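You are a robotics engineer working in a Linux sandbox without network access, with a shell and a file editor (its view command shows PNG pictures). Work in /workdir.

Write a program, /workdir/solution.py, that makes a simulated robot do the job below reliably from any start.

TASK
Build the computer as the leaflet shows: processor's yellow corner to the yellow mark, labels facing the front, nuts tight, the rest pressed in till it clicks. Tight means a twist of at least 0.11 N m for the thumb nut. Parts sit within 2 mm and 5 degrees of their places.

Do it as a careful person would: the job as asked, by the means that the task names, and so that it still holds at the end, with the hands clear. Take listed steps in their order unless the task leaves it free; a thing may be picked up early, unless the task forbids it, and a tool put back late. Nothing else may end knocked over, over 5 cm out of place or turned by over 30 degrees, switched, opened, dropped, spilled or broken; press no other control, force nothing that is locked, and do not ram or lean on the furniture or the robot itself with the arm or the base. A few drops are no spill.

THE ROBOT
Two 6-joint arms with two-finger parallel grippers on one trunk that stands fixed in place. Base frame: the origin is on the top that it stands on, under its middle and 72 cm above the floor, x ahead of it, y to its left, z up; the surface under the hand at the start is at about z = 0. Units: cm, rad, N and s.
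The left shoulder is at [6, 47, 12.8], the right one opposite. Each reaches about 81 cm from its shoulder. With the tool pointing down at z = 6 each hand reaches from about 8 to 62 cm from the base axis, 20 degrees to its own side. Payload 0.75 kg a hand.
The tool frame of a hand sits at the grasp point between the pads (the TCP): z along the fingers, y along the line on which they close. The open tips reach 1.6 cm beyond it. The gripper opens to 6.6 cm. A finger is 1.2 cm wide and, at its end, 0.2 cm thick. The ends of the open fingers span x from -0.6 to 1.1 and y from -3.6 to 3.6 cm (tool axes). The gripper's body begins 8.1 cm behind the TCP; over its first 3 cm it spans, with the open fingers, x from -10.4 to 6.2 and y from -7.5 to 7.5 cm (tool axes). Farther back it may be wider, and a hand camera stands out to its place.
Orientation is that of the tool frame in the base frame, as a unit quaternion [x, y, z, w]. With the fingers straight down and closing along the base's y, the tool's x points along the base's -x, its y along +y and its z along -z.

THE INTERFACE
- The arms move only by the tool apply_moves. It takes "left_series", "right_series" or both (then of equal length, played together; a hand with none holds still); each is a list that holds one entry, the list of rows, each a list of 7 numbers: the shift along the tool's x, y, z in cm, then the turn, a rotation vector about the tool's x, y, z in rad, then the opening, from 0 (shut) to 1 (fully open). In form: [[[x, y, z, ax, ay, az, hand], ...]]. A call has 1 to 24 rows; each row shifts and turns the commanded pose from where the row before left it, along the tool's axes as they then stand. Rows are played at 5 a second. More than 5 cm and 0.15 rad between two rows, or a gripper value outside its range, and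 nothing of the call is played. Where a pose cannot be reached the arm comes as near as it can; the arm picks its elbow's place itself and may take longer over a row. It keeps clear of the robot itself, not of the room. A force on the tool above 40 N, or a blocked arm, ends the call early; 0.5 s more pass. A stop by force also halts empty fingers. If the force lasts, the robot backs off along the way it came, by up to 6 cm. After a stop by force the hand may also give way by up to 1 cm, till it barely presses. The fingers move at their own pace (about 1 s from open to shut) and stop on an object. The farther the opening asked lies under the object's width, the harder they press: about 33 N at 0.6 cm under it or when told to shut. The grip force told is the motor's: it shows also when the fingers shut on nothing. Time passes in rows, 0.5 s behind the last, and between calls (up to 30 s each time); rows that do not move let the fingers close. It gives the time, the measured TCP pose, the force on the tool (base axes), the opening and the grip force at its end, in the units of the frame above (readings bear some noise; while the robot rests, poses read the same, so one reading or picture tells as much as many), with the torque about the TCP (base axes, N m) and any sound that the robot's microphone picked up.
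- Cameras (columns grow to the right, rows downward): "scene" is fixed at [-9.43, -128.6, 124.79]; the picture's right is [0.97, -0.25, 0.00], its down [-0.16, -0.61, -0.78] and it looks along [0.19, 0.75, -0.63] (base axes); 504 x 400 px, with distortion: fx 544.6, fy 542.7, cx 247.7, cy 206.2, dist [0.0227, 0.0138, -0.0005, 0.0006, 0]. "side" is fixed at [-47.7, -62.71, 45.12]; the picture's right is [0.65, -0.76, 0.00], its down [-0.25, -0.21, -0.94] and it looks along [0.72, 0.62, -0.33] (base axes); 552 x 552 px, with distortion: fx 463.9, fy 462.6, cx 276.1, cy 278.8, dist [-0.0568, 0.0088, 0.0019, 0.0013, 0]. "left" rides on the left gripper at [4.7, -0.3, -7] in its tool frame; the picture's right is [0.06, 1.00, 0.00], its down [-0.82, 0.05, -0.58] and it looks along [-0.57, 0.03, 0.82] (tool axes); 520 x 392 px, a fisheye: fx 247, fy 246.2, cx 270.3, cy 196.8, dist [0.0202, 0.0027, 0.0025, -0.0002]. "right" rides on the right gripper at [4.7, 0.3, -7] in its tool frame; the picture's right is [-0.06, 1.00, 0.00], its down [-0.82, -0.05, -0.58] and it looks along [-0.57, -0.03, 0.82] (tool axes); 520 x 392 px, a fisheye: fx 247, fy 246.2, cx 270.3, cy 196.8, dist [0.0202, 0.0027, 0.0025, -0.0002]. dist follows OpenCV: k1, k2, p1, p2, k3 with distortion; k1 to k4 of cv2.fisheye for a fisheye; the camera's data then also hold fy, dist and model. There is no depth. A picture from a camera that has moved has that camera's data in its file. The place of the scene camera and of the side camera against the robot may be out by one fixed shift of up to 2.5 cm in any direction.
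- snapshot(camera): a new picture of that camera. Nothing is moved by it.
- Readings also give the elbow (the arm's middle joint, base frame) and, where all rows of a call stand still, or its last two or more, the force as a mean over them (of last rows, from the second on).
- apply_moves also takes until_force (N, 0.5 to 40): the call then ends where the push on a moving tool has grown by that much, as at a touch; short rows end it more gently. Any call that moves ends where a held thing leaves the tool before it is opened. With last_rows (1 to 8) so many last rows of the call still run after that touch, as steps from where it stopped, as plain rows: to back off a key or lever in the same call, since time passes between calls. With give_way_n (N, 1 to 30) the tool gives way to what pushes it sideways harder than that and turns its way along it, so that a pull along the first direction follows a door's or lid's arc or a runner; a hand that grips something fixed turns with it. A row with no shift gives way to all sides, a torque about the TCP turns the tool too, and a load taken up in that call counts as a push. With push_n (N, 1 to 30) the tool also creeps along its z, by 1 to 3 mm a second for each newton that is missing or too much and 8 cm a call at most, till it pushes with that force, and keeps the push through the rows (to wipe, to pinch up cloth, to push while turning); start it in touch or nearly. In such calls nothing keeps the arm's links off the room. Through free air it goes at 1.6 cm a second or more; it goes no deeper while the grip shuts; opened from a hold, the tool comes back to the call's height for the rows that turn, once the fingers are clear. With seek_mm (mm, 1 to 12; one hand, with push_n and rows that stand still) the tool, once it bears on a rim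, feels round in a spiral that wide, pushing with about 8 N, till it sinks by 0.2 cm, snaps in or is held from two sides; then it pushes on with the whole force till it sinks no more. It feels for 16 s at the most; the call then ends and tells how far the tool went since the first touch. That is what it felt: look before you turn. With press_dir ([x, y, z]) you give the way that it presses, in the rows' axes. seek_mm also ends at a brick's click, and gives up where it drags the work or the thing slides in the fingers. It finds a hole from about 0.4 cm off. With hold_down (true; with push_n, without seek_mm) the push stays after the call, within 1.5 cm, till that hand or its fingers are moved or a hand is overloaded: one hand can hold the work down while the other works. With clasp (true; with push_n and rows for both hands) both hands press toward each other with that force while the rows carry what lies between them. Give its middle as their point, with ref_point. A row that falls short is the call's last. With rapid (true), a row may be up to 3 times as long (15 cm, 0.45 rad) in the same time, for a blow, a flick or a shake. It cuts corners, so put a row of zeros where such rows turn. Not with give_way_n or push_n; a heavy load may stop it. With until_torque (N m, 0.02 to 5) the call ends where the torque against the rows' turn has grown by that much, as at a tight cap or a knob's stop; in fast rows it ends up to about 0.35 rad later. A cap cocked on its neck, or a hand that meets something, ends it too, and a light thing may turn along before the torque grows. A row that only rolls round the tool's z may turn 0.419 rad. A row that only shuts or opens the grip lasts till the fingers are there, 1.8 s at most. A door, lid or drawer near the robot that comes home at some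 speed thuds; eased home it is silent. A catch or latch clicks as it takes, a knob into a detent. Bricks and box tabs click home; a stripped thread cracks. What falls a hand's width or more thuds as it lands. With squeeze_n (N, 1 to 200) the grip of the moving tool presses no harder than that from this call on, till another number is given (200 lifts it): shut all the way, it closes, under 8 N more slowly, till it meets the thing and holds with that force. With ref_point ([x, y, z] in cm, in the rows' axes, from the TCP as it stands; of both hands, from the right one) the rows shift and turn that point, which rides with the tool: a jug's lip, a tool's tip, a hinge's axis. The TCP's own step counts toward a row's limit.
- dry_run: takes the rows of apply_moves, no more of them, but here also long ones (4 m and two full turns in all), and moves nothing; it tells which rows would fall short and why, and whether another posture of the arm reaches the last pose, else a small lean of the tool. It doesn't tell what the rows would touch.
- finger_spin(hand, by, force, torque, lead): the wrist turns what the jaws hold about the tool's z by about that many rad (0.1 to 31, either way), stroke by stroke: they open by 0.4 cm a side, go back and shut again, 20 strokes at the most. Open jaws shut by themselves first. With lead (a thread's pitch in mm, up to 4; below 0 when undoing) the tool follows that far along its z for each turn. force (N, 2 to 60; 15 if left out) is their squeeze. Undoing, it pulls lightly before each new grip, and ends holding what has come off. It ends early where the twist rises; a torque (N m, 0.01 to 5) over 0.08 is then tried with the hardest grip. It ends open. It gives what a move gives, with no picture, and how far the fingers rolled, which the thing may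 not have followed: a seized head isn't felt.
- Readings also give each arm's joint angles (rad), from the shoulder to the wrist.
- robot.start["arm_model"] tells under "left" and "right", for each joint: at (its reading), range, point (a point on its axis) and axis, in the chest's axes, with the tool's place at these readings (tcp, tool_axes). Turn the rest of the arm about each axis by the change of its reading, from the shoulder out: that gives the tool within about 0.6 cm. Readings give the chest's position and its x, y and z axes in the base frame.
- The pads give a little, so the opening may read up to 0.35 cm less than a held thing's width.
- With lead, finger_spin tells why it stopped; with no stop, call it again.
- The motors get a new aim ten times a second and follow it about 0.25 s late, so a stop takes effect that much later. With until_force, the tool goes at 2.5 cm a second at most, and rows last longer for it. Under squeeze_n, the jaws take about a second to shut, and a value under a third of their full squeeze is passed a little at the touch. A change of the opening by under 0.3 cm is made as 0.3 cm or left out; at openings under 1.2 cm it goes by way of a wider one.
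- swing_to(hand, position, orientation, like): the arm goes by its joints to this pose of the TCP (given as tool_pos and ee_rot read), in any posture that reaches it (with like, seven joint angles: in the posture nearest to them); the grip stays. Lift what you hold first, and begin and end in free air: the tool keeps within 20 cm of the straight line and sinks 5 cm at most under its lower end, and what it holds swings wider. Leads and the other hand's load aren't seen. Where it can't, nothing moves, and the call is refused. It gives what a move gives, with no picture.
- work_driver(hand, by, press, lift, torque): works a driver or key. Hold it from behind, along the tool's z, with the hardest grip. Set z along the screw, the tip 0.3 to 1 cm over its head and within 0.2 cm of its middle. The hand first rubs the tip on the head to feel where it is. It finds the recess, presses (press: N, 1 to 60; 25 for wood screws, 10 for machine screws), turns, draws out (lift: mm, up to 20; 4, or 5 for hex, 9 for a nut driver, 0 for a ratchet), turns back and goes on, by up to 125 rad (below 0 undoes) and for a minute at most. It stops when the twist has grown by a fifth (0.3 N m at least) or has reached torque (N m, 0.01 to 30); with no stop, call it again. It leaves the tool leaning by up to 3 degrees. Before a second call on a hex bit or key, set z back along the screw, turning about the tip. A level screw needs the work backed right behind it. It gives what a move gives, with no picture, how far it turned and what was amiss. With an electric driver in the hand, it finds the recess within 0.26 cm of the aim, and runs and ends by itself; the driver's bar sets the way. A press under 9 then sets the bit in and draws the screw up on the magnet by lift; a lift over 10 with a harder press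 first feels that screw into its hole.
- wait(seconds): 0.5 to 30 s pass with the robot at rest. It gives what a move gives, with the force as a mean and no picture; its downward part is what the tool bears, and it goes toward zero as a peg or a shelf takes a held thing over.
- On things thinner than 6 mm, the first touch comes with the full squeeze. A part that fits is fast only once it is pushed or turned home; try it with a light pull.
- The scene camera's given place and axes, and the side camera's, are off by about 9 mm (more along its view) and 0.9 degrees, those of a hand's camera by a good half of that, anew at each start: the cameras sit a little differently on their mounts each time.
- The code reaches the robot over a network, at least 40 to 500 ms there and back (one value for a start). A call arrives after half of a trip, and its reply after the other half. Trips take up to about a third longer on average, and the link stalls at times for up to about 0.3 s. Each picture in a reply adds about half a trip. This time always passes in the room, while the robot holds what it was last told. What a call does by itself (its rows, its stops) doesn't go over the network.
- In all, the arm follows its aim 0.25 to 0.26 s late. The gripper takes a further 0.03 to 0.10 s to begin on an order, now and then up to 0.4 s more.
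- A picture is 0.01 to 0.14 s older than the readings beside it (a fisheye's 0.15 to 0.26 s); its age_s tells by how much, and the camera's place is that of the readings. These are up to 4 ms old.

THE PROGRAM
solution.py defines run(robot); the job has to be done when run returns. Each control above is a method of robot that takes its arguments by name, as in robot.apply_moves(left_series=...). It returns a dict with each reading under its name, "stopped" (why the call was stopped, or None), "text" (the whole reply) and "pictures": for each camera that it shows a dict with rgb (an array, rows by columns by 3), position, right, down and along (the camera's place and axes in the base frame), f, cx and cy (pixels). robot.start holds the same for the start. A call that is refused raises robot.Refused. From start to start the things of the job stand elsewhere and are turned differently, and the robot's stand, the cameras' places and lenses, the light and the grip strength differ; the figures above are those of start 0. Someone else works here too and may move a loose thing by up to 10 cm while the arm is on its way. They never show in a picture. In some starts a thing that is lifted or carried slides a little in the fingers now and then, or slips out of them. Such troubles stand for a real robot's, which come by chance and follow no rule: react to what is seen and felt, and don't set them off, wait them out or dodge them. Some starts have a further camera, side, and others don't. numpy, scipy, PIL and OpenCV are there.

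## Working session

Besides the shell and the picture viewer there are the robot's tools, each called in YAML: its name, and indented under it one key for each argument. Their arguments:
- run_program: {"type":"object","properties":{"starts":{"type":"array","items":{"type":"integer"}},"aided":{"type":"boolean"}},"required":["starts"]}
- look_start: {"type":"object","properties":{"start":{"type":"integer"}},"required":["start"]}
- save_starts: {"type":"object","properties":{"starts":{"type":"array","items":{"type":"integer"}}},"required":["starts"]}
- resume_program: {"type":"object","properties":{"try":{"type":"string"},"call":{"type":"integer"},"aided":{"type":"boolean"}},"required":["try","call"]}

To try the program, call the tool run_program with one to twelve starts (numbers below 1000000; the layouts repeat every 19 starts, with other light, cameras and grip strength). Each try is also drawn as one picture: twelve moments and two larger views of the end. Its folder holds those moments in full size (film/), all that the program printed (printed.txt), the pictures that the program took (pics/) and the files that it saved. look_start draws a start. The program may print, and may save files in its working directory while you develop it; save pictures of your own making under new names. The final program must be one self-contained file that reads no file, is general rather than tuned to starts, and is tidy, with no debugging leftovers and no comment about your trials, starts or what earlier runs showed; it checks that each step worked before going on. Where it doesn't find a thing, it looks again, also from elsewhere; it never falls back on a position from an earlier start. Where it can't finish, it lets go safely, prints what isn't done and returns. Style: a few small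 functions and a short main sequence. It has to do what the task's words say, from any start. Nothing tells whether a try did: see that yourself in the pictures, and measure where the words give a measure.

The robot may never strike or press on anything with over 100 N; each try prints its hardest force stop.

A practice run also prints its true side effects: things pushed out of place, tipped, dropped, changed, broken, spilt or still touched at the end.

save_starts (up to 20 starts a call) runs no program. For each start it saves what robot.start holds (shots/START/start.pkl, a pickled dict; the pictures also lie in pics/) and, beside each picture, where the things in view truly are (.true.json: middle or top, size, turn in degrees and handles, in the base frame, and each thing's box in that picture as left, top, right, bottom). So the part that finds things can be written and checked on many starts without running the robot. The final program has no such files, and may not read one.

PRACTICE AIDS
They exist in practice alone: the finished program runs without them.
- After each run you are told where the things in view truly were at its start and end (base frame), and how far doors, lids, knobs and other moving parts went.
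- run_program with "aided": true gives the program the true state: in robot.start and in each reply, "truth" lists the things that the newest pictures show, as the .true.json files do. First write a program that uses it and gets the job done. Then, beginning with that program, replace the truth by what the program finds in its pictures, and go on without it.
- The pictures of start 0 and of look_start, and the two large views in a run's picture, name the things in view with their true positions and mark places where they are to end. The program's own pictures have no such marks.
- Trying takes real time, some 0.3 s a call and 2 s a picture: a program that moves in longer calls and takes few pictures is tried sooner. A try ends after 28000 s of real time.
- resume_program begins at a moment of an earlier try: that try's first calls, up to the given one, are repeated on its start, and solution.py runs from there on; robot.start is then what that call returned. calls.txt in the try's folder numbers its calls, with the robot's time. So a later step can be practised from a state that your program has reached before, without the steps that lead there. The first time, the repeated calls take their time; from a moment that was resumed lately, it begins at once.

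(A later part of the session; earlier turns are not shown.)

```bash
cd /workdir; cat src/work.py
```

```text
from plan import *

import builtins; mark = lambda cell, tag: builtins.MARK(cell, tag)  # dbg


# ---------------------------------------------------------------- taking, passing and carrying parts

PAD, STROKE = TIP - 0.4 * Z, 2.85


def reach(arm, goal, step=2.5, exact=0.05):
    """Moves the tool straight to a pose, allowing for the error seen in the last pictures."""
    goal, bias, above = goal @ inv(arm.trim), arm.bias, np.inf
    for attempt in range(7):
        path, before = arm.straight(goal, step), above
        if not np.all(np.isfinite(path)):
            raise Trouble(f"the {arm.side} arm cannot reach that far")
        played = arm.follow(path)
        (far, angle), above = apart(arm.tool, goal), (arm.tool - goal)[2, 3]
        if not played or (attempt and above > max(0.3, before - 0.1) and before > 0.3):
            note('    blocked', attempt, before, far, (arm.tool - goal)[:3, 3], arm.reply['stopped'])  # dbg
            arm.bias = bias
            arm.follow([arm.joints], 0 * Z)
            raise Trouble(f"the {arm.side} hand was held up")
        within = exact + 0.008 * attempt
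        if far < 2 * within and angle < 15 * within and np.hypot(*(arm.tool - goal)[:2, 3]) < within:
            return


def hold(arm, part, at, loose):
    part.put(at, loose, 0.04, loose, 0.015, loose / 3, 0.015, holder=arm, pivot=PAD)
    arm.load, part.proofs = part, []


def held_at(part):
    return part.holder.tool @ part.holder.trim @ part.at


def close_on(arm, part, number, grasp):
    """Shuts the fingers on a part, which centres it between them; tells whether they hold it."""
    width, at = part.kind.grasps[1][number], held_at(part) if part.holder else part.at
    arm.grip(0)
    if not width - 0.5 < arm.width < width + 0.25:
        note('    width', arm.width)  # dbg
        arm.grip(arm.width + 1.2)
        return False
    hold(arm, part, from_twist(to_twist(inv(arm.tool @ arm.trim) @ at @ grasp) * (1, 0, 1, 0, 1, 0)) @ inv(grasp), 0.15)
    part.grasp = number
    return True


def withdraw(arm):
    """Backs the open fingers off along their length, or upward where that is not possible."""
    tool = arm.tool @ arm.trim
    for goal in (tool @ shift(z=-3.5), shift(z=3.5) @ tool, tool @ shift(z=-2)):
        if np.all(np.isfinite(arm.straight(goal))):
            return reach(arm, goal, 1.2, 1)


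def let_go(arm, gap):
    """Opens the fingers by a gap a side and backs off; the part is taken to stay where it is."""
    part, at = arm.load, held_at(arm.load)
    arm.grip(arm.width + 0.15 + 2 * gap)
    arm.load = None
    part.put(at, 0.2, 0.05)
    withdraw(arm)


def ease_out(arm):
    """Draws a part up out of its slot, rocking it a little so that it does not wedge."""
    tips = arm.tool @ shift(*TIP)
    poses = [shift(z=0.16 * row) @ tips @ turn(0, (2, 0, -2, 0)[row % 4]) @ shift(*-TIP) for row in range(14)]
    arm.follow(arm.ik(np.repeat(poses, 2, 0)))


def pick(cell, arm, part, shots, number, options):
    """Takes a lying part by the numbered grasp and lifts it."""
    grasp, opening = part.kind.grasps[0][number], part.kind.grasps[1][number] + 2 * options.gap[number]
    aim, middle = options.at[number] @ grasp, carry(part.at, part.shape.middle)
    cell.clear_away(cell.other(arm))
    arm.grip(opening)
    cell.go(arm, arm.ik(aim @ shift(z=-3)))
    cell.widen(arm)
    part.put(options.at[number], 0.3, 0.05)
    if not refine(cell, shots + cell.shoot(arm), part) or np.linalg.norm(carry(part.at, part.shape.middle) - middle) > 0.6:
        raise Trouble(f"the {part.name} is not where it was")
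    part.put(min(part.at @ part.kind.alike, key=lambda at: apart(at @ grasp, aim)[1]), 0.3, 0.05)
    arm.grip(opening)
    reach(arm, part.at @ grasp @ shift(z=-1.2), 1.2, 0.12)
    reach(arm, part.at @ grasp, 1.5, 0.07)
    racked = part.mat and part.at[2, 2] > 0.8 and part in riders(cell, part.mat, part.mat.at)
    if part.kind.lands:
        arm.line(shift(z=-0.1) @ arm.tool, push=-3 * Z)
    if not close_on(arm, part, number, grasp):
        withdraw(arm)
        raise Trouble(f"the {part.name} was missed")
    taken = arm.tool @ arm.trim
    if racked:
        ease_out(arm)
    reach(arm, shift(z=4) @ taken, 1.0, 1)
    if racked and not in_place(cell, cell.shoot(arm), part.mat)[0]:
        arm.line(taken @ inv(arm.trim), 0.5, 0 * Z)
        let_go(arm, options.gap[number])
        raise Trouble(f"the {part.name} stuck in its holder")
    measure_held(cell, part, [arm], keep=True)


def search_hand(cell, shots, part):
    """Tries where a part may have slid to between the pads."""
    evidence, tool = [Evidence(shot, staged(shot, known(cell, [part]))) for shot in shots], part.holder.tool @ part.holder.trim
    slides = [tool @ shift(*PAD + RANDOM.normal(size=3) * (0.5, 0, 0.5)) @ turn(1, RANDOM.normal() * 12) @ shift(*-PAD) @ part.at for _ in range(300)]
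    off = to_twist(shift(*-PAD) @ inv(tool) @ match(evidence, part.shape, np.array(slides), 0.2, 0.04)[0] @ inv(part.at) @ shift(*PAD))
    return shift(*PAD) @ from_twist(off * (1, 0, 1, 0, 1, 0)) @ shift(*-PAD) @ part.at


def measure_held(cell, part, arms, keep=False):
    """Measures how a part sits in the hand, with the pictures kept of it unless it has slid since."""
    arm, shots = part.holder, cell.shoot(*arms)
    if arm.width < part.kind.grasps[1][part.grasp] - 0.5:
        raise Trouble(f"the {part.name} has slipped out")

    def test(reaches):
        return hits([outline for outline in measure(cell, part.proofs + shots, part, reaches) if outline.shot in shots], part)

    found, at = test((7, 4, 3, 2)), part.at
    for search in (False, True):
        if found.mean() < 0.6:
            steady = dict(vars(part))
            hold(arm, part, search_hand(cell, shots, part) if search else at, 0.4)
            slid = test((12, 7, 4, 3, 2))
            slid.sum() >= 1.25 * found.sum() + 12 and note('    slid?', search, found.sum(), len(found), slid.sum(), len(slid), to_twist(inv(at) @ part.at))  # dbg
            if slid.sum() < 1.25 * found.sum() + 12:
                vars(part).update(steady)
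                slid = test((3, 2))
            found = slid
    part.proofs += shots * keep
    (keep or found.mean() < .6) and note('    held', found.sum(), len(found), carry(inv(part.at), TIP), to_twist(inv(part.at) @ inv(part.kind.grasps[0][part.grasp]))[3:] * 57)  # dbg
    if found.mean() < 0.25 and len(found) > 60:
        raise Trouble(f"the {part.name} is not seen in the hand")


def watch(cell, part, shunned=()):
    """Takes the free hand to where its camera tells most of a held part."""
    arm, watcher, foot = part.holder, cell.other(part.holder), held_at(part)[None, :3, 3]
    choices = np.concatenate([cell.viewpoints(watcher, foot, near, near + 8, cell.figure(arm) + list(shunned), 30, 15) for near in (13, 21)])
    cell.go(watcher, telling(cell, watcher, part, choices, insight(cell, arm, None, part)))
    cell.widen(watcher)


def inspect(cell, part):
    """Measures a held part afresh, over the bare table."""
    arm = part.holder
    tools = shift(z=4) @ bench(cell, part) @ ROUND @ inv(part.at)
    cell.clear_away(cell.other(arm))
    cell.go(arm, cell.reachable(arm, arm.ik(tools), -strain(arm, arm.ik(tools))))
    watch(cell, part)
    hold(arm, part, part.at, 0.3)
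    measure_held(cell, part, cell.arms, keep=True)
    cell.clear_away(cell.other(arm))


def hand_over(cell, part, number):
    """Passes the held part to the other hand, which takes it by the numbered grasp."""
    giver, taker = part.holder, cell.other(part.holder)
    grasp, width = (column[number] for column in part.kind.grasps[:2])
    at = meeting(cell, part, giver, inv(part.at), grasp)
    if at is None:
        raise Trouble(f"no place to pass the {part.name} on")
    cell.clear_away(taker)
    cell.go(giver, giver.ik(at @ inv(part.at)))
    taker.grip(width + 2.4)
    cell.go(taker, taker.ik(held_at(part) @ grasp @ shift(z=-5)))
    for back, gap, exact in ((2.2, 1.2, 0.15), (0, 0.7, 0.1)):
        measure_held(cell, part, cell.arms)
        taker.grip(width + 2 * gap)
        reach(taker, held_at(part) @ grasp @ shift(z=-back), 1.2, exact)
    if not close_on(taker, part, number, grasp):
        withdraw(taker)
        raise Trouble(f"the {part.name} was missed in passing it on")
    giver.load = None
    giver.grip(giver.width + 1.4)
    withdraw(giver)
    measure_held(cell, part, cell.arms, keep=True)


def set_down(cell, part, at, gap):
    """Stands the held part on the table."""
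    arm, tool = part.holder, at @ inv(part.at)
    cell.go(arm, arm.ik(shift(z=2.5) @ tool))
    reach(arm, shift(z=0.7) @ tool, 1.2, 0.2)
    arm.line(tool, 0.4, -2 * Z)
    let_go(arm, gap)


# ---------------------------------------------------------------- fitting parts

def line_up(cell, part, seat):
    """Brings a held part right over its seat (in the board's frame), watched by both cameras."""
    arm, over = part.holder, lambda height: shift(z=part.kind.entry + height) @ cell.board.at @ seat @ inv(part.at)
    cell.go(arm, arm.ik(over(1.6)))
    watch(cell, part, cell.figure(arm, arm.ik(over(-part.kind.entry))))
    for attempt in range(6):
        measure_held(cell, part, cell.arms)
        off = to_twist(inv(over(0.35) @ part.at) @ held_at(part))
        if attempt and np.hypot(*off[:2]) < 0.05 + 0.01 * attempt and np.linalg.norm(off[3:]) < 0.015 + 0.002 * attempt:
            break
        reach(arm, over(0.35), 1.0)
    note('  lined', attempt, off[:3], np.degrees(off[3:]).round(1))  # dbg


def press_in(arm, most, lowest):
    """Presses harder and harder until there is a click, or the fingertips slip below a height."""
    for force in range(6, most + 1, 6):
        if not arm.clicked and carry(arm.tool @ arm.trim, TIP)[2] > lowest:
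            arm.press(force)
            note(f"    {force}N {(carry(arm.tool @ arm.trim, TIP)[2] - lowest - 0.25):.2f}", 'CLICK' * arm.clicked, arm.reply['stopped'] or '', end='')  # dbg
    arm.follow([arm.joints], 0 * Z)


def insert(cell, part, seat):
    """Lowers a lined-up part into its socket and pushes it as far as the hold allows; tells whether it clicked."""
    arm, goal = part.holder, cell.board.at @ seat
    arm.clicked = False
    arm.line(shift(z=max(part.kind.entry - 0.55, 0)) @ goal @ inv(arm.trim @ part.at), 0.5, 0 * Z)
    note('    entered', (held_at(part) - goal)[:3, 3], end='')  # dbg
    press_in(arm, part.kind.push, carry(goal @ inv(part.at), TIP)[2] - 0.25)
    note(' height', (held_at(part) - goal)[:3, 3])  # dbg
    if not arm.clicked and part.kind.entry > 0.5 and (held_at(part) - goal)[2, 3] > part.kind.entry - 0.17:
        reach(arm, shift(z=1.5) @ arm.tool @ arm.trim, 1.0, 1)
        raise Trouble(f"the {part.name} did not go in")
    return arm.clicked


def deliver(cell, part, shots):
    """Takes a part to its seat and fastens it, or takes it one leg nearer; tells whether it is fast."""
    plan, final = next_leg(cell, part)
    note(part.name, ''.join(arm.side[0] for arm, _ in plan.chain), round(plan.cost, 1), 'tilt', round(np.degrees(np.arccos(min(plan.steepness, 1)))), '' if final else 'relay')  # dbg
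    if not part.holder:
        pick(cell, plan.chain[0][0], part, shots, plan.chain[0][1], plan.pick)
    for _, number in plan.chain[1:]:
        hand_over(cell, part, number)
    if not final:
        set_down(cell, part, plan.goal, plan.gap)
        return False
    seat = inv(cell.board.at) @ plan.goal
    line_up(cell, part, seat)
    mark(cell, 'over')  # dbg
    clicked = insert(cell, part, seat)
    let_go(part.holder, plan.gap)
    mark(cell, 'let')  # dbg
    return clicked or fasten(cell, part)


def hover(cell, part, tools, width):
    """Takes the better placed hand, open, to just above the best of some tool poses (part's frame); gives the arm and that pose."""
    poses = (seating(cell, part) @ part.kind.alike)[:, None] @ tools
    poses = shift(z=np.clip(offset(cell, part)[1], 0, part.kind.entry)) @ poses[poses[..., 2, 2] < -0.85]
    costs = [access(cell, arm, cell.board.at @ poses, np.full(len(poses), width), cell.ground([part]), 3)[0] + 10 * poses[:, 2, 2] for arm in cell.arms]
    side, number = np.unravel_index(np.argmin(costs), np.shape(costs))
    if not np.isfinite(costs[side][number]):
        raise Trouble(f"no way to get at the {part.name}")
    arm = cell.arms[side]
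    cell.clear_away(cell.other(arm))
    cell.go(arm, arm.ik(shift(z=2.8) @ cell.board.at @ poses[number]))
    cell.widen(arm)
    measure(cell, cell.shoot(arm), None, (8, 5, 3, 2))
    return arm, cell.board.at @ poses[number]


def press_home(cell, part):
    """Presses a part that lies in its socket with two fingertips; tells whether it clicked."""
    spot, axis, spread = part.kind.presser
    arm, aim = hover(cell, part, pose(np.roll(np.eye(3), axis - 1, 0), spot + 0.4 * Z) @ SWIVELS @ shift(*-TIP), spread)
    arm.grip(spread)
    reach(arm, aim, 1.0, 0.1)
    arm.clicked = False
    arm.line(shift(z=-0.4) @ arm.tool, 0.5, 0 * Z)
    press_in(arm, 36, part.seat[2, 3] + spot[2] - 0.25)
    note(' pressed')  # dbg
    withdraw(arm)
    return arm.clicked


def take_nut(arm, aim, squeeze):
    """Winds the open hand back and grips the head of a nut anew."""
    arm.grip(2.7)
    arm.roll(-STROKE)
    if apart(arm.tool, aim)[0] > 0.12:
        reach(arm, aim, 1.0, 0.06)
    arm.grip(0, squeeze_n=squeeze)
    if not 1.3 < arm.width < 2.0:
        raise Trouble("the thumb nut was missed")


def twist_tight(arm):
    """Turns a seated nut on slowly, until the fingers slip; gives the twist (N m) that it took."""
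    twists = [0]
    while len(twists) < 11 and (len(twists) < 6 or twists[-1] > 0.07) and min(twists[-2:]) < 0.19:
        arm.roll(arm.aim[5] + 0.03, 0.015, 3)
        twists.append(arm.twist())
    note('    twists', np.array(twists), arm.width)  # dbg
    return np.sort(twists)[-2:].mean()


def tighten(cell, part):
    """Takes a nut that stands on its stud from straight above and turns it, stroke by stroke; tells whether it is tight."""
    arm, aim = hover(cell, part, (shift(z=4.45) @ DOWN)[None], 1.77)
    aim, travel, arm.trim = aim @ inv(arm.trim), aim[2, 3] - part.seat[2, 3] - 4.45, np.eye(4)
    aim = aim @ turn(2, np.degrees(arm.offset.value[5] - STROKE - arm.ik(aim)[5]))
    arm.grip(2.7)
    arm.roll(-STROKE)
    reach(arm, shift(z=1.3) @ aim, 1.0, 0.12)
    try:
        for stroke in range(14):
            head = shift(z=-min(0.06 * stroke, travel)) @ aim
            take_nut(arm, head @ shift(x=-0.1), 22)
            arm.line(shift(z=head[2, 3] - 0.06 - arm.tool[2, 3]) @ arm.tool, push=-1.5 * Z)
            free = arm.roll(STROKE, until_torque=0.08)
            arm.follow([arm.joints], 0 * Z)
            note(f"    {stroke} {arm.read[5]:.1f} {arm.tool[2, 3] - head[2, 3]:.2f}", end='')  # dbg
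            if not free:
                take_nut(arm, head @ shift(x=-0.28), 200)
                if twist_tight(arm) > 0.135:
                    return True
        return False
    finally:
        arm.grip(2.7, squeeze_n=200)
        withdraw(arm)


def fasten(cell, part):
    """Presses or screws home a part that lies loose at its seat; tells whether that was done."""
    return tighten(cell, part) if part.shape is NUT else part.kind.presser and press_home(cell, part)


def seating(cell, part):
    """The seat of a part in the board's frame, turned as the part lies."""
    return min(part.seat @ part.kind.alike, key=lambda seat: apart(cell.board.at @ seat, part.at)[1])


def offset(cell, part):
    """How a lying part is off its seat: sideways and upward (cm) and in angle (degrees)."""
    off = inv(cell.board.at @ seating(cell, part)) @ part.at
    return np.hypot(*off[:2, 3]), off[2, 3], np.degrees(np.arccos(min(off[2, 2], 1))) if part.kind.alike is ROUND else apart(off, np.eye(4))[1]


def advance(cell, part):
    """Takes the next step with a part, by where it is; tells whether it is built in."""
    if part.holder:
        inspect(cell, part)
        return deliver(cell, part, None)
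    shots = pinpoint(cell, part)
    aside, up, angle = offset(cell, part)
    if aside < 3: note('  seen', np.array([aside, up, angle]))  # dbg
    if part.shape in (PROCESSOR, SINK):
        return (aside < 0.15 and up < 0.1 and angle < 2.5) or deliver(cell, part, shots)
    return fasten(cell, part) if aside < 0.35 and up < part.kind.entry + 0.2 and angle < 10 else deliver(cell, part, shots)


def recover(cell, part):
    """Brings the hands and what is known back into order after a step that failed."""
    arm = part.holder
    if arm and (arm.width < part.kind.grasps[1][part.grasp] - 0.5 or "left the tool" in (arm.reply["stopped"] or "")):
        part.put(shift(*held_at(part)[:2, 3]), 1)
        arm.load = None


def install(cell, part):
    """Builds one part in; from then on it counts as a piece of the board."""
    for _ in range(4):
        try:
            if advance(cell, part):
                at = seating(cell, part)
                cell.board.shape, part.base = Shape(*cell.board.shape.solids, *[solid.moved(at) for solid in part.shape.solids]), None
                return
        except Trouble as trouble:
            print(f"{part.name}: trying again, as {trouble}")
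            mark(cell, 'trouble')  # dbg
            recover(cell, part)
    raise Trouble(f"the {part.name} could not be built in")
```

```bash
cd /workdir; cat src/arm.py src/parts.py src/model.py src/geo.py
```

```text
from geo import *


# ---------------------------------------------------------------- the arms

JOINT_LOW = np.array([-3.0, -1.75, 0.45, -2.9, 0.25, -2.95])
JOINT_HIGH = np.array([3.0, 1.18, 2.9, 2.9, 2.12, 2.95])
STIFFNESS = np.array([200.0, 280.0, 300.0, 30.0, 60.0, 20.0])   # N m / rad
FRICTION = np.array([4.0, 14.0, 9.0, 2.0, 3.0, 4.0]) * 1e-3     # rad by which a moving joint trails its aim
ELBOW_KINK, FULL_WIDTH = 0.196, 6.6


class Lens:
    """A hand's fisheye camera."""

    def __init__(self, picture):
        self.focus, self.scale, self.centre = picture["f"], (picture["f"], picture["fy"]), (picture["cx"], picture["cy"])
        self.bend, self.size = [*picture["dist"][::-1], 1], np.array(picture["rgb"].shape[1::-1])

    def project(self, points):
        off = np.hypot(points[..., :1], points[..., 1:2]) + 1e-9
        angle = np.arctan2(off, points[..., 2:])
        return (points[..., :2] * (angle * np.polyval(self.bend, angle ** 2) / off) * self.scale + self.centre).astype(np.float32)

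    def rays(self, pixels):
        flat = (pixels - self.centre) / self.scale
        off = angle = np.linalg.norm(flat, axis=-1, keepdims=True) + 1e-9
        for _ in range(5):
            angle = off / np.polyval(self.bend, angle ** 2)
        return np.concatenate([flat * np.sin(angle) / off, np.cos(angle)], -1)

    def inside(self, pixels, margin=3):
        lit = np.linalg.norm(pixels - self.centre, axis=-1) < 1.06 * self.focus - margin
        return lit & np.all((pixels > margin) & (pixels < self.size - 1 - margin), -1)


class Arm:
    """One arm. Its joints are the readings plus offsets that the hand's camera calibrates."""

    def __init__(self, robot, side):
        self.robot, self.side = robot, side
        model = robot.start["arm_model"][side]
        points = np.array(model["point"] + [model["tcp"]]) + robot.start["chest position"]
        self.root = points[1]
        self.links = [np.linalg.norm(points[a] - points[b]) for a, b in ((1, 3), (3, 5), (5, 7))]
        self.offset, self.footing, self.mount_error = Guess(0.035), Guess(0.5, 0.5, 0.2, 1e-6, 1e-6, 1e-6), Guess(0.3, 0.012)
        self.lean, self.opening, self.gain, self.pressing, self.clicked = np.zeros(6), 1.0, np.ones(3, np.float32), 0, False
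        self.take(robot.start)
        self.aim, self.bias, self.trim = self.read + self.sag(self.read), np.zeros(6), np.eye(4)
        camera = robot.start["pictures"][side]
        axes = Rotation.from_matrix(np.array([camera[k] for k in ("right", "down", "along")]).T).as_matrix()
        self.mount, self.lens, self.load = inv(self.tool) @ pose(axes, camera["position"]), Lens(camera), None

    def take(self, reply):
        self.reply = reply
        tool = pose(Rotation.from_quat(reply[self.side + "_ee_rot"]).as_matrix(), reply[self.side + "_tool_pos"])
        self.read = self.ik(shift(*self.footing.value[:3]) @ tool)
        self.width = reply[self.side + "_grip_width"]

    @property
    def shoulder(self):
        return self.root + self.footing.value[:3]

    @property
    def joints(self):
        return self.read + self.offset.value

    @property
    def tool(self):
        return self.fk(self.joints)

    def frames(self, q):
        """Tool pose, a point on each joint's axis, and the axes."""
        base = rot(2, q[..., 0])
        upper = base @ rot(1, q[..., 1] - np.pi / 2 + ELBOW_KINK)
        fore = base @ rot(1, q[..., 1] + q[..., 2] - np.pi / 2)
        rolled = fore @ rot(0, q[..., 3])
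        hand = rolled @ rot(1, q[..., 4]) @ rot(0, q[..., 5]) @ rot(1, np.pi / 2)
        elbow = self.shoulder + self.links[0] * upper[..., 0]
        wrist = elbow + self.links[1] * fore[..., 0]
        shoulder = np.broadcast_to(self.shoulder, elbow.shape)
        return (pose(hand, wrist + self.links[2] * hand[..., 2]),
                np.stack([shoulder, shoulder, elbow, wrist, wrist, wrist], -2),
                np.stack([base[..., 2], base[..., 1], base[..., 1], fore[..., 0], rolled[..., 1], hand[..., 2]], -2))

    def fk(self, q):
        return self.frames(q)[0]

    def jacobian(self, q, point=None):
        tool, points, axes = self.frames(q)
        return np.r_[np.cross(axes, (tool[:3, 3] if point is None else point) - points).T, axes.T]

    def ik(self, tool):
        """Joints for tool poses (nan where out of reach), with the elbow up and the wrist not flipped."""
        upper, fore, hand = self.links
        wrist = tool[..., :3, 3] - hand * tool[..., :3, 2] - self.shoulder
        reach, flat = np.linalg.norm(wrist, axis=-1), np.hypot(wrist[..., 0], wrist[..., 1])
        with np.errstate(invalid="ignore"):
            bend = np.arccos((reach ** 2 - upper ** 2 - fore ** 2) / (2 * upper * fore))
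        rise = np.arctan2(wrist[..., 2], flat) + np.arctan2(fore * np.sin(bend), upper + fore * np.cos(bend))
        swing = np.arctan2(wrist[..., 1], wrist[..., 0])
        rest = np.swapaxes(rot(2, swing) @ rot(1, bend - rise), -1, -2) @ tool[..., :3, :3] @ rot(1, -np.pi / 2)
        return np.stack([swing, np.pi / 2 - ELBOW_KINK - rise, bend + ELBOW_KINK,
                         np.arctan2(rest[..., 1, 0], -rest[..., 2, 0]), np.arccos(np.clip(rest[..., 0, 0], -1, 1)),
                         np.arctan2(rest[..., 0, 1], rest[..., 0, 2])], -1)

    def reaches(self, q):
        read = q - self.offset.value
        return np.all((read > JOINT_LOW) & (read < JOINT_HIGH), -1)

    def sag(self, q):
        points = self.frames(q)[1]
        out = np.linalg.norm((points[3] - points[[0, 2]])[:, :2], axis=1)
        return np.array([0, -4.0e-4 * out[0], -2.0e-4 * out[1], 0, 0, 0])

    def rows(self, aims):
        rows = []
        for a, b in itertools.pairwise(aims):
            for count in itertools.count(1):
                poses = self.fk(np.linspace(a, b, count + 1))
                steps = np.array([to_twist(m) for m in inv(poses[:-1]) @ poses[1:]])
                if np.linalg.norm(steps[:, :3], axis=1).max() < 4.5 and np.linalg.norm(steps[:, 3:], axis=1).max() < 0.145:
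                    break
            rows += [[float(v) for v in step] + [float(self.opening)] for step in steps]
        return rows

    def play(self, rows, **options):
        for i in range(0, len(rows), 24):
            self.take(self.robot.apply_moves(**{self.side + "_series": [rows[i:i + 24]]}, **options))
            self.clicked |= any(line.startswith("heard") and ("snap" in line or "click" in line) for line in self.reply["text"].splitlines())
            if self.reply["stopped"] or "is now the measured" in self.reply["text"]:
                self.aim = self.read
                return False
        return True

    def follow(self, path, push=None):
        """Takes the joints along path, leading each by what gravity and friction hold back.

        Where the tool may touch something, push is the force (N) that it is to exert.
        """
        q, lean, aims = self.read, self.lean, [self.aim]
        extra = 0 if push is None else self.jacobian(path[-1])[:3].T @ push / 100 / STIFFNESS
        for goal in np.asarray(path) - self.offset.value:
            way = np.sign(goal - q)
            lean = lean + way * np.clip(0.9 - lean * way, 0, None) * np.clip(np.abs(goal - q) / 1.2e-3 - 0.25, 0, 1)
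            q = goal
            aims.append(q + self.sag(q) + self.bias + lean * FRICTION + extra)
        self.aim, self.pressing = aims[-1], 0
        played = self.play(self.rows(aims + aims[-1:]))
        lag = self.aim - self.read - self.sag(self.read) - self.bias - extra
        self.lean = np.clip(lag / FRICTION, -1, 1)
        if played and push is None:
            self.bias = self.bias + lag - self.lean * FRICTION
        return played

    def press(self, force, **options):
        """Presses straight down with a force (N), which takes the commanded pose along."""
        before = self.tool
        if self.play(self.rows([self.aim] * 9), push_n=force, press_dir=(-before[2, :3]).tolist(), **options):
            gone = (self.tool - before)[:3, 3] * (1 if options else Z) - (force - self.pressing) / 28 * Z
            self.aim, self.pressing = self.aim + np.linalg.solve(self.jacobian(self.aim), np.r_[gone, 0, 0, 0]), force

    def roll(self, angle, step=0.4, rest=0, **options):
        """Turns the last joint alone to an angle and rests for some rows; tells whether it got there."""
        count = int(abs(angle - self.aim[5]) / step) + 1
        row, self.aim = [0.0] * 5 + [float(angle - self.aim[5]) / count, float(self.opening)], np.r_[self.aim[:5], angle]
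        return self.play([row] * count + [[0.0] * 6 + row[6:]] * rest, **options)

    def twist(self):
        """The torque (N m) that the tool exerts about its own axis."""
        return -np.dot(self.reply[self.side + "_wrist_torque"], self.tool[:3, 2])

    def grip(self, width, **options):
        """Moves the fingers, with the aim eased so that the arm does not creep meanwhile."""
        aims = [self.aim, self.aim - 0.7 * self.lean * FRICTION]
        rows, self.aim, self.lean = self.rows(aims), aims[1], 0.3 * self.lean
        self.opening = min(width / FULL_WIDTH, 1.0)
        self.play(rows + self.rows([self.aim] * 3), **options)

    def straight(self, goal, step=2.5, start=None):
        """Joints along the straight way to a tool pose."""
        start = self.tool if start is None else start
        far, angle = apart(start, goal)
        twist = to_twist(inv(start) @ goal)
        return self.ik(np.array([start @ from_twist(twist * part) for part in np.linspace(0, 1, int(max(far / step, angle / 8)) + 2)[1:]]))

    def line(self, goal, step=2.5, push=None):
        return self.follow(self.straight(goal, step), push)

    def swept(self, a, b, step=3.5):
        """Joints along an even turn of all joints."""
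        coarse = self.fk(np.linspace(a, b, 6))[:, :3, 3]
        count = max(5 * np.linalg.norm(np.diff(coarse, axis=0), axis=1).max() / step, np.abs(b - a).max() / 0.12)
        return np.linspace(a, b, int(count) + 2)[1:]
from space import *


# ---------------------------------------------------------------- the parts and the ways to hold them

ROUND = pose(rot(2, np.radians(np.arange(0, 360, 15))))
SQUARE, TWOFOLD, KEYED = ROUND[::6], ROUND[::12], ROUND[:1]
SWIVELS = np.concatenate([pose(rot(1, np.radians(np.arange(0, 360, 10)))) @ flip for flip in TWOFOLD])


class Kind:
    """A sort of part.

    alike: the turns under which it is the same. entry: how far above its seat it meets its socket.
    presser: the point and the spread (along x or y) of two fingertips that press it home.
    grips: the point between the pads, the closing axis, the width, how far the tips pass that point, and a cost.
    """

    def __init__(self, name, shape, alike, entry, presser, *grips, push=30, lands=False):
        self.name, self.shape, self.alike, self.entry, self.presser, self.grips = name, shape, alike, entry, presser, grips
        self.push, self.lands = push, lands

    def grasps(self):
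        """Tool poses in the part's frame, with their widths and costs."""
        out, points = [], self.shape.frame_points(0.5)
        for spot, axis, width, depth, cost in self.grips:
            tools = pose(np.roll(np.eye(3), axis - 1, 0), spot) @ SWIVELS @ shift(*(depth * Z - TIP))
            free = outside(hand_shapes(np.eye(4), width + 0.2), carry(inv(tools), points)).min(1) > 0
            out += [(tool, width, cost) for tool in tools[free]]
        return [np.array(column) for column in zip(*out)]


KINDS = {kind.name: kind for kind in (
    Kind("beeper", BEEPER, ROUND, 0.45, ((0, 0, 1.2), 0, 0), ((0, 0, 0.85), 0, 1.2, 0.3, 0)),
    Kind("coin cell", COIN, ROUND, 0.3, ((0, 0, 0.31), 0, 0.8), ((0, 0, 0.15), 0, 2.0, 0.15, 0), push=0),
    Kind("processor", PROCESSOR, KEYED, 0.2, None, *[((0, 0, 0.26), axis, 2.92, 0.04, 0) for axis in (0, 1)], push=12, lands=True),
    Kind("heat sink", SINK, TWOFOLD, 1.1, None, ((0, 0, 2.2), 0, 5.62, 0.8, 0), push=6),
    Kind("thumb nut", NUT, ROUND, 0.87, None, ((0, 0, 3.3), 0, 1.77, 0.5, 0), ((0, 0, 3.3), 0, 1.77, 0.2, 0.7), push=6),
    Kind("fan", FAN, SQUARE, 0.4, ((0, 0, 1.5), 0, 0.6), ((0, 0, 0.95), 0, 4.96, 0.4, 0)),
    Kind("memory stick", MEMORY, KEYED, 1.4, ((0, 0, 3.42), 1, 5),
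         *[((0, y, 2.9), 0, 0.57, 0.55, abs(y)) for y in (0, -4, 4)], *[((0, y, 1.7), 2, 3.42, 0.2, 3) for y in (-2, 2)], push=18),
    Kind("network card", NETWORK, KEYED, 0.8, ((0.65, 0, 5.61), 0, 2.5),
         *[((x, 0, z), 1, 0.16, 0.8, cost) for x, z, cost in ((0.65, 4.7, 0), (-1, 4.7, 1.5), (-2.6, 4.7, 3), (-2.6, 3.2, 3), (-2.6, 1.7, 3))],
         *[((x, 0, 2.82), 2, 5.58, 0.4, 2) for x in (1.5, -0.2)], ((-2.3, 0, 3.18), 2, 4.86, 0.3, 3),
         *[((3.5, 0.95, z), 0, 0.09, 0.5, 2) for z in (3.5, 5.4)]),
    Kind("graphics card", GRAPHICS, KEYED, 0.8, ((1.2, 0, 6.46), 0, 5),
         *[((x, 0.71, 5.2), 1, 1.58, 1.0, abs(x - 0.6)) for x in (0.6, -4.5)], ((-0.5, 0.8, 3.78), 2, 4.8, 0.3, 3)),
    Kind("drive", DRIVE, KEYED, 2.8, ((0, 0, 10), 1, 4), *[((0, y, z), 0, 0.7, 1.1, abs(y)) for y, z in ((0, 8.7), (-2.3, 5), (2.3, 5))]))}


class Part(Body):
    """A part, its seat on the board, and where a holder offers it."""

    def __init__(self, name, seat, mat=None, home=None):
        super().__init__(name, KINDS[name].shape)
        self.kind, self.seat, self.mat, self.home = KINDS[name], shift(*seat), mat, home
        self.grasp, self.proofs = None, []


def kit(tray, rack):
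    """All parts in the leaflet's order."""
    return [Part("beeper", (-8.0, 9.73, PCB)),
            Part("coin cell", (-6.59, 12.74, PCB + 0.1), tray, shift(-7.6, 1.7, 1.3)),
            Part("processor", (1.8, 0.7, PCB + 0.35), tray, shift(-7.5, 6.5, 1.3) @ turn(2, 80)),
            Part("heat sink", (1.8, 0.7, PCB + 0.72)),
            *[Part("thumb nut", (*STUDS[i], PCB + 1.33), tray, shift(-1.5, y, 0.6)) for i, y in ((0, -2), (3, 1.5), (1, 5), (2, 8.5))],
            Part("fan", (1.8, 0.7, PCB + 3.74)),
            *[Part("memory stick", (x, 1.11, PCB + 0.12), rack, shift(0, y, 0.6) @ turn(2, 90)) for x, y in ((-5.6, -7.25), (-7.8, -2.75))],
            Part("network card", (5.78, 13.74, PCB + 0.3), rack, shift(0, 1.75, 0.6)),
            Part("graphics card", (2.0, 9.84, PCB + 0.3), rack, shift(0, 6.7, 0.6)),
            *[Part("drive", (x, -11.0, PCB - 1.0), tray, shift(home, -6, 0.6)) for x, home in ((4, 7.1), (-4, 2.5))]]
from vision import *

# The board's frame lies on the table under its middle, x away from the robot. A part's frame lies
# under its foot and is turned as the board's when the part is built in.
PCB = 2.06
STUDS = [(x, y) for y in (-4.0, 5.4) for x in (4.8, -1.2)]
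BOARD = Shape(box("black", -10, 10, -15.5, 15.5, 0.4, PCB - 1.2), *[solid.moved(shift(z=PCB)) for solid in (
    box("board", -9.5, 9.5, -6.0, 15.0, -0.16, 0),
    block("black", 1.8, 0.7, 4.48, 4.52, 0, 0.35), block("gold", 1.8, 0.7, 3.35, 3.35, 0.3, 0.36),
    *[block("black", 1.8, y, 4.48, 0.35, 0.3, 0.5) for y in (-1.385, 2.785)],
    prism("yellow", [(-0.05, 4.04), (-1.52, 4.04), (-1.52, 2.56)], 0, 0.02),
    block("black", -2.88, 7.13, 1.4, 2.0, 0, 0.19), block("white", -2.2, -5.39, 3.6, 1.04, 0, 1.2),
    disc("black", -6.59, 12.74, 2.45, 0, 0.38), disc("white", -8.0, 9.73, 1.72, 0, 0.45), disc("unknown", -8.0, 9.73, 1.25, 0, 0.46),
    block("black", 3.22, 9.84, 9.16, 0.8, 0, 1.06), block("black", 6.42, 13.74, 4.05, 0.8, 0, 1.06),
    *[block("black", x, 1.11, 0.7, 14.0, 0, 0.55) for x in (-5.6, -7.8)],
    *[block("white", x, y, 0.57, 0.33, 0.6, 1.43) for x in (-5.6, -7.8) for y in (-5.82, 8.04)],
    *[block("black", x, -11.0, 1.66, 8.0, -1.2, 1.78) for x in (-4, 4)],
    *[block("black", 5.72, 4.5 - 1.25 * i, 0.6, 0.8, 0, 0.32) for i in range(7)],
    *[disc("metal", 6.62, 4.5 - 1.25 * i, 0.66, 0, 0.8) for i in range(7)],
    *[block("metal", 8.62, y, 2.0, wide, 0, top) for y, wide, top in
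      ((6.11, 1.8, 2.82), (3.8, 1.6, 1.62), (1.4, 1.6, 2.62), (-1.8, 3.2, 1.4), (-4.6, 1.6, 3.01))],
    *[disc("metal", x, y, wide, 0, top) for x, y in STUDS for wide, top in ((0.88, 1.13), (0.5, 2.2))])])

PROCESSOR = Shape(block("green", 0, 0, 3.75, 3.75, 0, 0.11), block("grey", 0, 0, 2.92, 2.92, 0.11, 0.41),
                  prism("yellow", [(-1.44, 1.44), (-0.35, 1.44), (-1.44, 0.35)], 0.4, 0.42))
COIN = Shape(disc("metal", 0, 0, 2.0, 0, 0.3), disc("grey", 0, 0, 2.0, 0.2, 0.31))
BEEPER = Shape(disc("black", 0, 0, 1.2, 0, 1.19), disc("grey", 0, 0, 0.26, 1.1, 1.21))
NUT = Shape(disc("chrome", 0, 0, 0.9, 0, 2.6), disc("black", 0, 0, 1.77, 2.61, 3.99))
SINK = Shape(block("metal", 0, 0, 3.0, 3.0, 0, 0.4), block("metal", 0, 0, 5.62, 7.55, 0.4, 3.02),
             *[block("black", 0, y, 7.65, 1.38, 0.44, 0.64) for y in (-4.74, 4.74)],
             *[block("black", x, 0, 0.24, 5.64, 3.02, 3.42) for x in (-2.7, 2.7)],
             *[block("black", 0, y, 5.64, 0.24, 3.02, 3.42) for y in (-2.7, 2.7)])
FAN = Shape(prism("black", [(a * x, b * y) for a, b in ((2.48, 2.25), (2.25, 2.48)) for x in (1, -1) for y in (1, -1)], 0, 1.5),
            disc("blades", 0, 0, 4.6, 1.4, 1.51), disc("orange", 0, 0, 1.7, 1.4, 1.52))
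MEMORY = Shape(block("board", 0, 0, 0.13, 13.36, 0.52, 3.13), block("gold", 0, 0, 0.14, 13.36, 0, 0.52),
               block("red", 0, 0, 0.57, 12.64, 0.55, 3.42), box("white", -0.3, 0, 1.42, 5.32, 1.27, 2.92))
GRAPHICS = Shape(box("black", -7.3, 7.21, -0.08, 0.08, 0.78, 6.46), box("gold", -3.05, 5.47, -0.08, 0.08, 0, 0.78),
                 box("blue", -6.2, 5.06, 0.08, 1.5, 1.38, 6.18), box("metal", 7.21, 7.3, -0.12, 1.54, 0.93, 7.03))
NETWORK = Shape(box("green", -3.55, 3.45, -0.08, 0.08, 0.75, 5.61), box("gold", -1.07, 2.36, -0.08, 0.08, 0.03, 0.75),
                box("metal", 3.45, 3.54, -0.12, 1.55, 0.93, 6.2))
DRIVE = Shape(block("black", 0, 0, 0.7, 7, 0, 10), box("white", -0.37, 0, -2.82, 2.82, 3.39, 7.6), box("blue", -0.37, 0, -2.82, 2.82, 7.6, 9.46))
TRAY = Shape(block("pink", 0, 0, 21.5, 21, 0, 0.6), *[block("pink", x, -6, 1.6, 7.9, 0.6, 2.6) for x in (2.5, 7.1)],
             *[disc("metal", -1.5, y, 0.4, 0.6, 1.2) for y in (8.5, 5, 1.5, -2)],
             block("pink", -7.5, 6.5, 2, 2, 0.6, 1.3), block("pink", -7.6, 1.7, 1.2, 1.2, 0.6, 1.3))
RACK = Shape(block("pink", 0, 0, 21.5, 21, 0, 0.6), *[block("pink", 0, y, 2.8, 1.65, 0.6, 2.5) for y in (-7.25, -2.75)],
             *[block("pink", 0, y, 2.8, 1.2, 0.6, 2.5) for y in (1.75, 6.75)])
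DESK = Shape(box("table", -38.8, 41.2, -60, 60, -3, 0), box("backdrop", -60, 44, 60.5, 75, -3, 90), box("backdrop", 42, 55, -90, 75, -3, 90))
LEAFLET = Shape(*[solid.moved(turn(1, 30)) for solid in (box("white", 0, 0.2, -21.1, 21.1, 0, 30), box("backdrop", -0.02, 0.1, -20, 20, 1.2, 28.5))],
                prism("unknown", [(1.5, -22), (1.5, 22), (20, -22), (20, 22)], 0, 2))
STAND = Shape(*[prism("black", [(6 + 11.2 * np.cos(a), y + 11.2 * np.sin(a)) for a in np.radians(np.arange(22.5, 360, 45))], 0, 0.6) for y in (47, -47)],
              *[disc("unknown", 6, y, 16, 0, 17) for y in (47, -47)],
              *[box("unknown", -15, 0, y - 6, y + 6, 0, 9) for y in (47, -47)],
              disc("unknown", 0, 0, 12, 0, 14), box("unknown", -15, 3, -3.5, 3.5, 0, 90))
import functools
import itertools

import cv2
import numpy as np
from scipy.spatial.transform import Rotation

X, Y, Z = np.eye(3)
note = print  # dbg


# ---------------------------------------------------------------- poses (4 x 4 matrices, cm)

def pose(rot=np.eye(3), at=(0, 0, 0)):
    rot, at = np.asarray(rot, float), np.asarray(at, float)
    out = np.zeros(np.broadcast_shapes(rot.shape[:-2], at.shape[:-1]) + (4, 4))
    out[..., :3, :3], out[..., :3, 3], out[..., 3, 3] = rot, at, 1
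    return out


def shift(x=0.0, y=0.0, z=0.0):
    return pose(at=(x, y, z))


def rot(axis, angle):
    """Rotation matrices about the coordinate axis 0, 1 or 2."""
    c, s, i, j = np.cos(angle), np.sin(angle), (axis + 1) % 3, (axis + 2) % 3
    out = np.zeros(np.shape(angle) + (3, 3))
    out[..., axis, axis], out[..., i, i], out[..., j, j], out[..., j, i], out[..., i, j] = 1, c, c, s, -s
    return out


def turn(axis, degrees):
    return pose(rot(axis, np.radians(degrees)))


def inv(m):
    back = np.swapaxes(m[..., :3, :3], -1, -2)
    return pose(back, -(back @ m[..., :3, 3:])[..., 0])


def carry(m, points):
    return np.asarray(points, float) @ np.swapaxes(m[..., :3, :3], -1, -2) + (m[..., None, :3, 3] if m.ndim > 2 else m[:3, 3])


def from_twist(v):
    return pose(cv2.Rodrigues(np.asarray(v[3:6], float))[0], v[:3])


def to_twist(m):
    return np.r_[m[:3, 3], Rotation.from_matrix(m[:3, :3]).as_rotvec()]


def unit(v):
    return v / (np.linalg.norm(v, axis=-1, keepdims=True) + 1e-12)


def wrap(angle):
    return (angle + np.pi) % (2 * np.pi) - np.pi


def apart(a, b):
    """Distance (cm) and angle (degrees) between two poses."""
    v = to_twist(inv(a) @ b)
    return np.linalg.norm(v[:3]), np.degrees(np.linalg.norm(v[3:]))


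def heading(m, axis=0):
    return np.degrees(np.arctan2(m[1, axis], m[0, axis]))


class Guess:
    """Six numbers under estimation, with their prior spreads (cm and rad)."""

    def __init__(self, *spread):
        self.value, self.spread = np.zeros(6), np.repeat(spread, 6 // len(spread)).astype(float)


def adjoint(m):
    """Turns a twist in the frame m into one in the base frame."""
    out = np.kron(np.eye(2), m[:3, :3])
    out[:3, 3:] = np.cross(m[:3, 3], m[:3, :3].T).T
    return out


DOWN = turn(1, 180)
```

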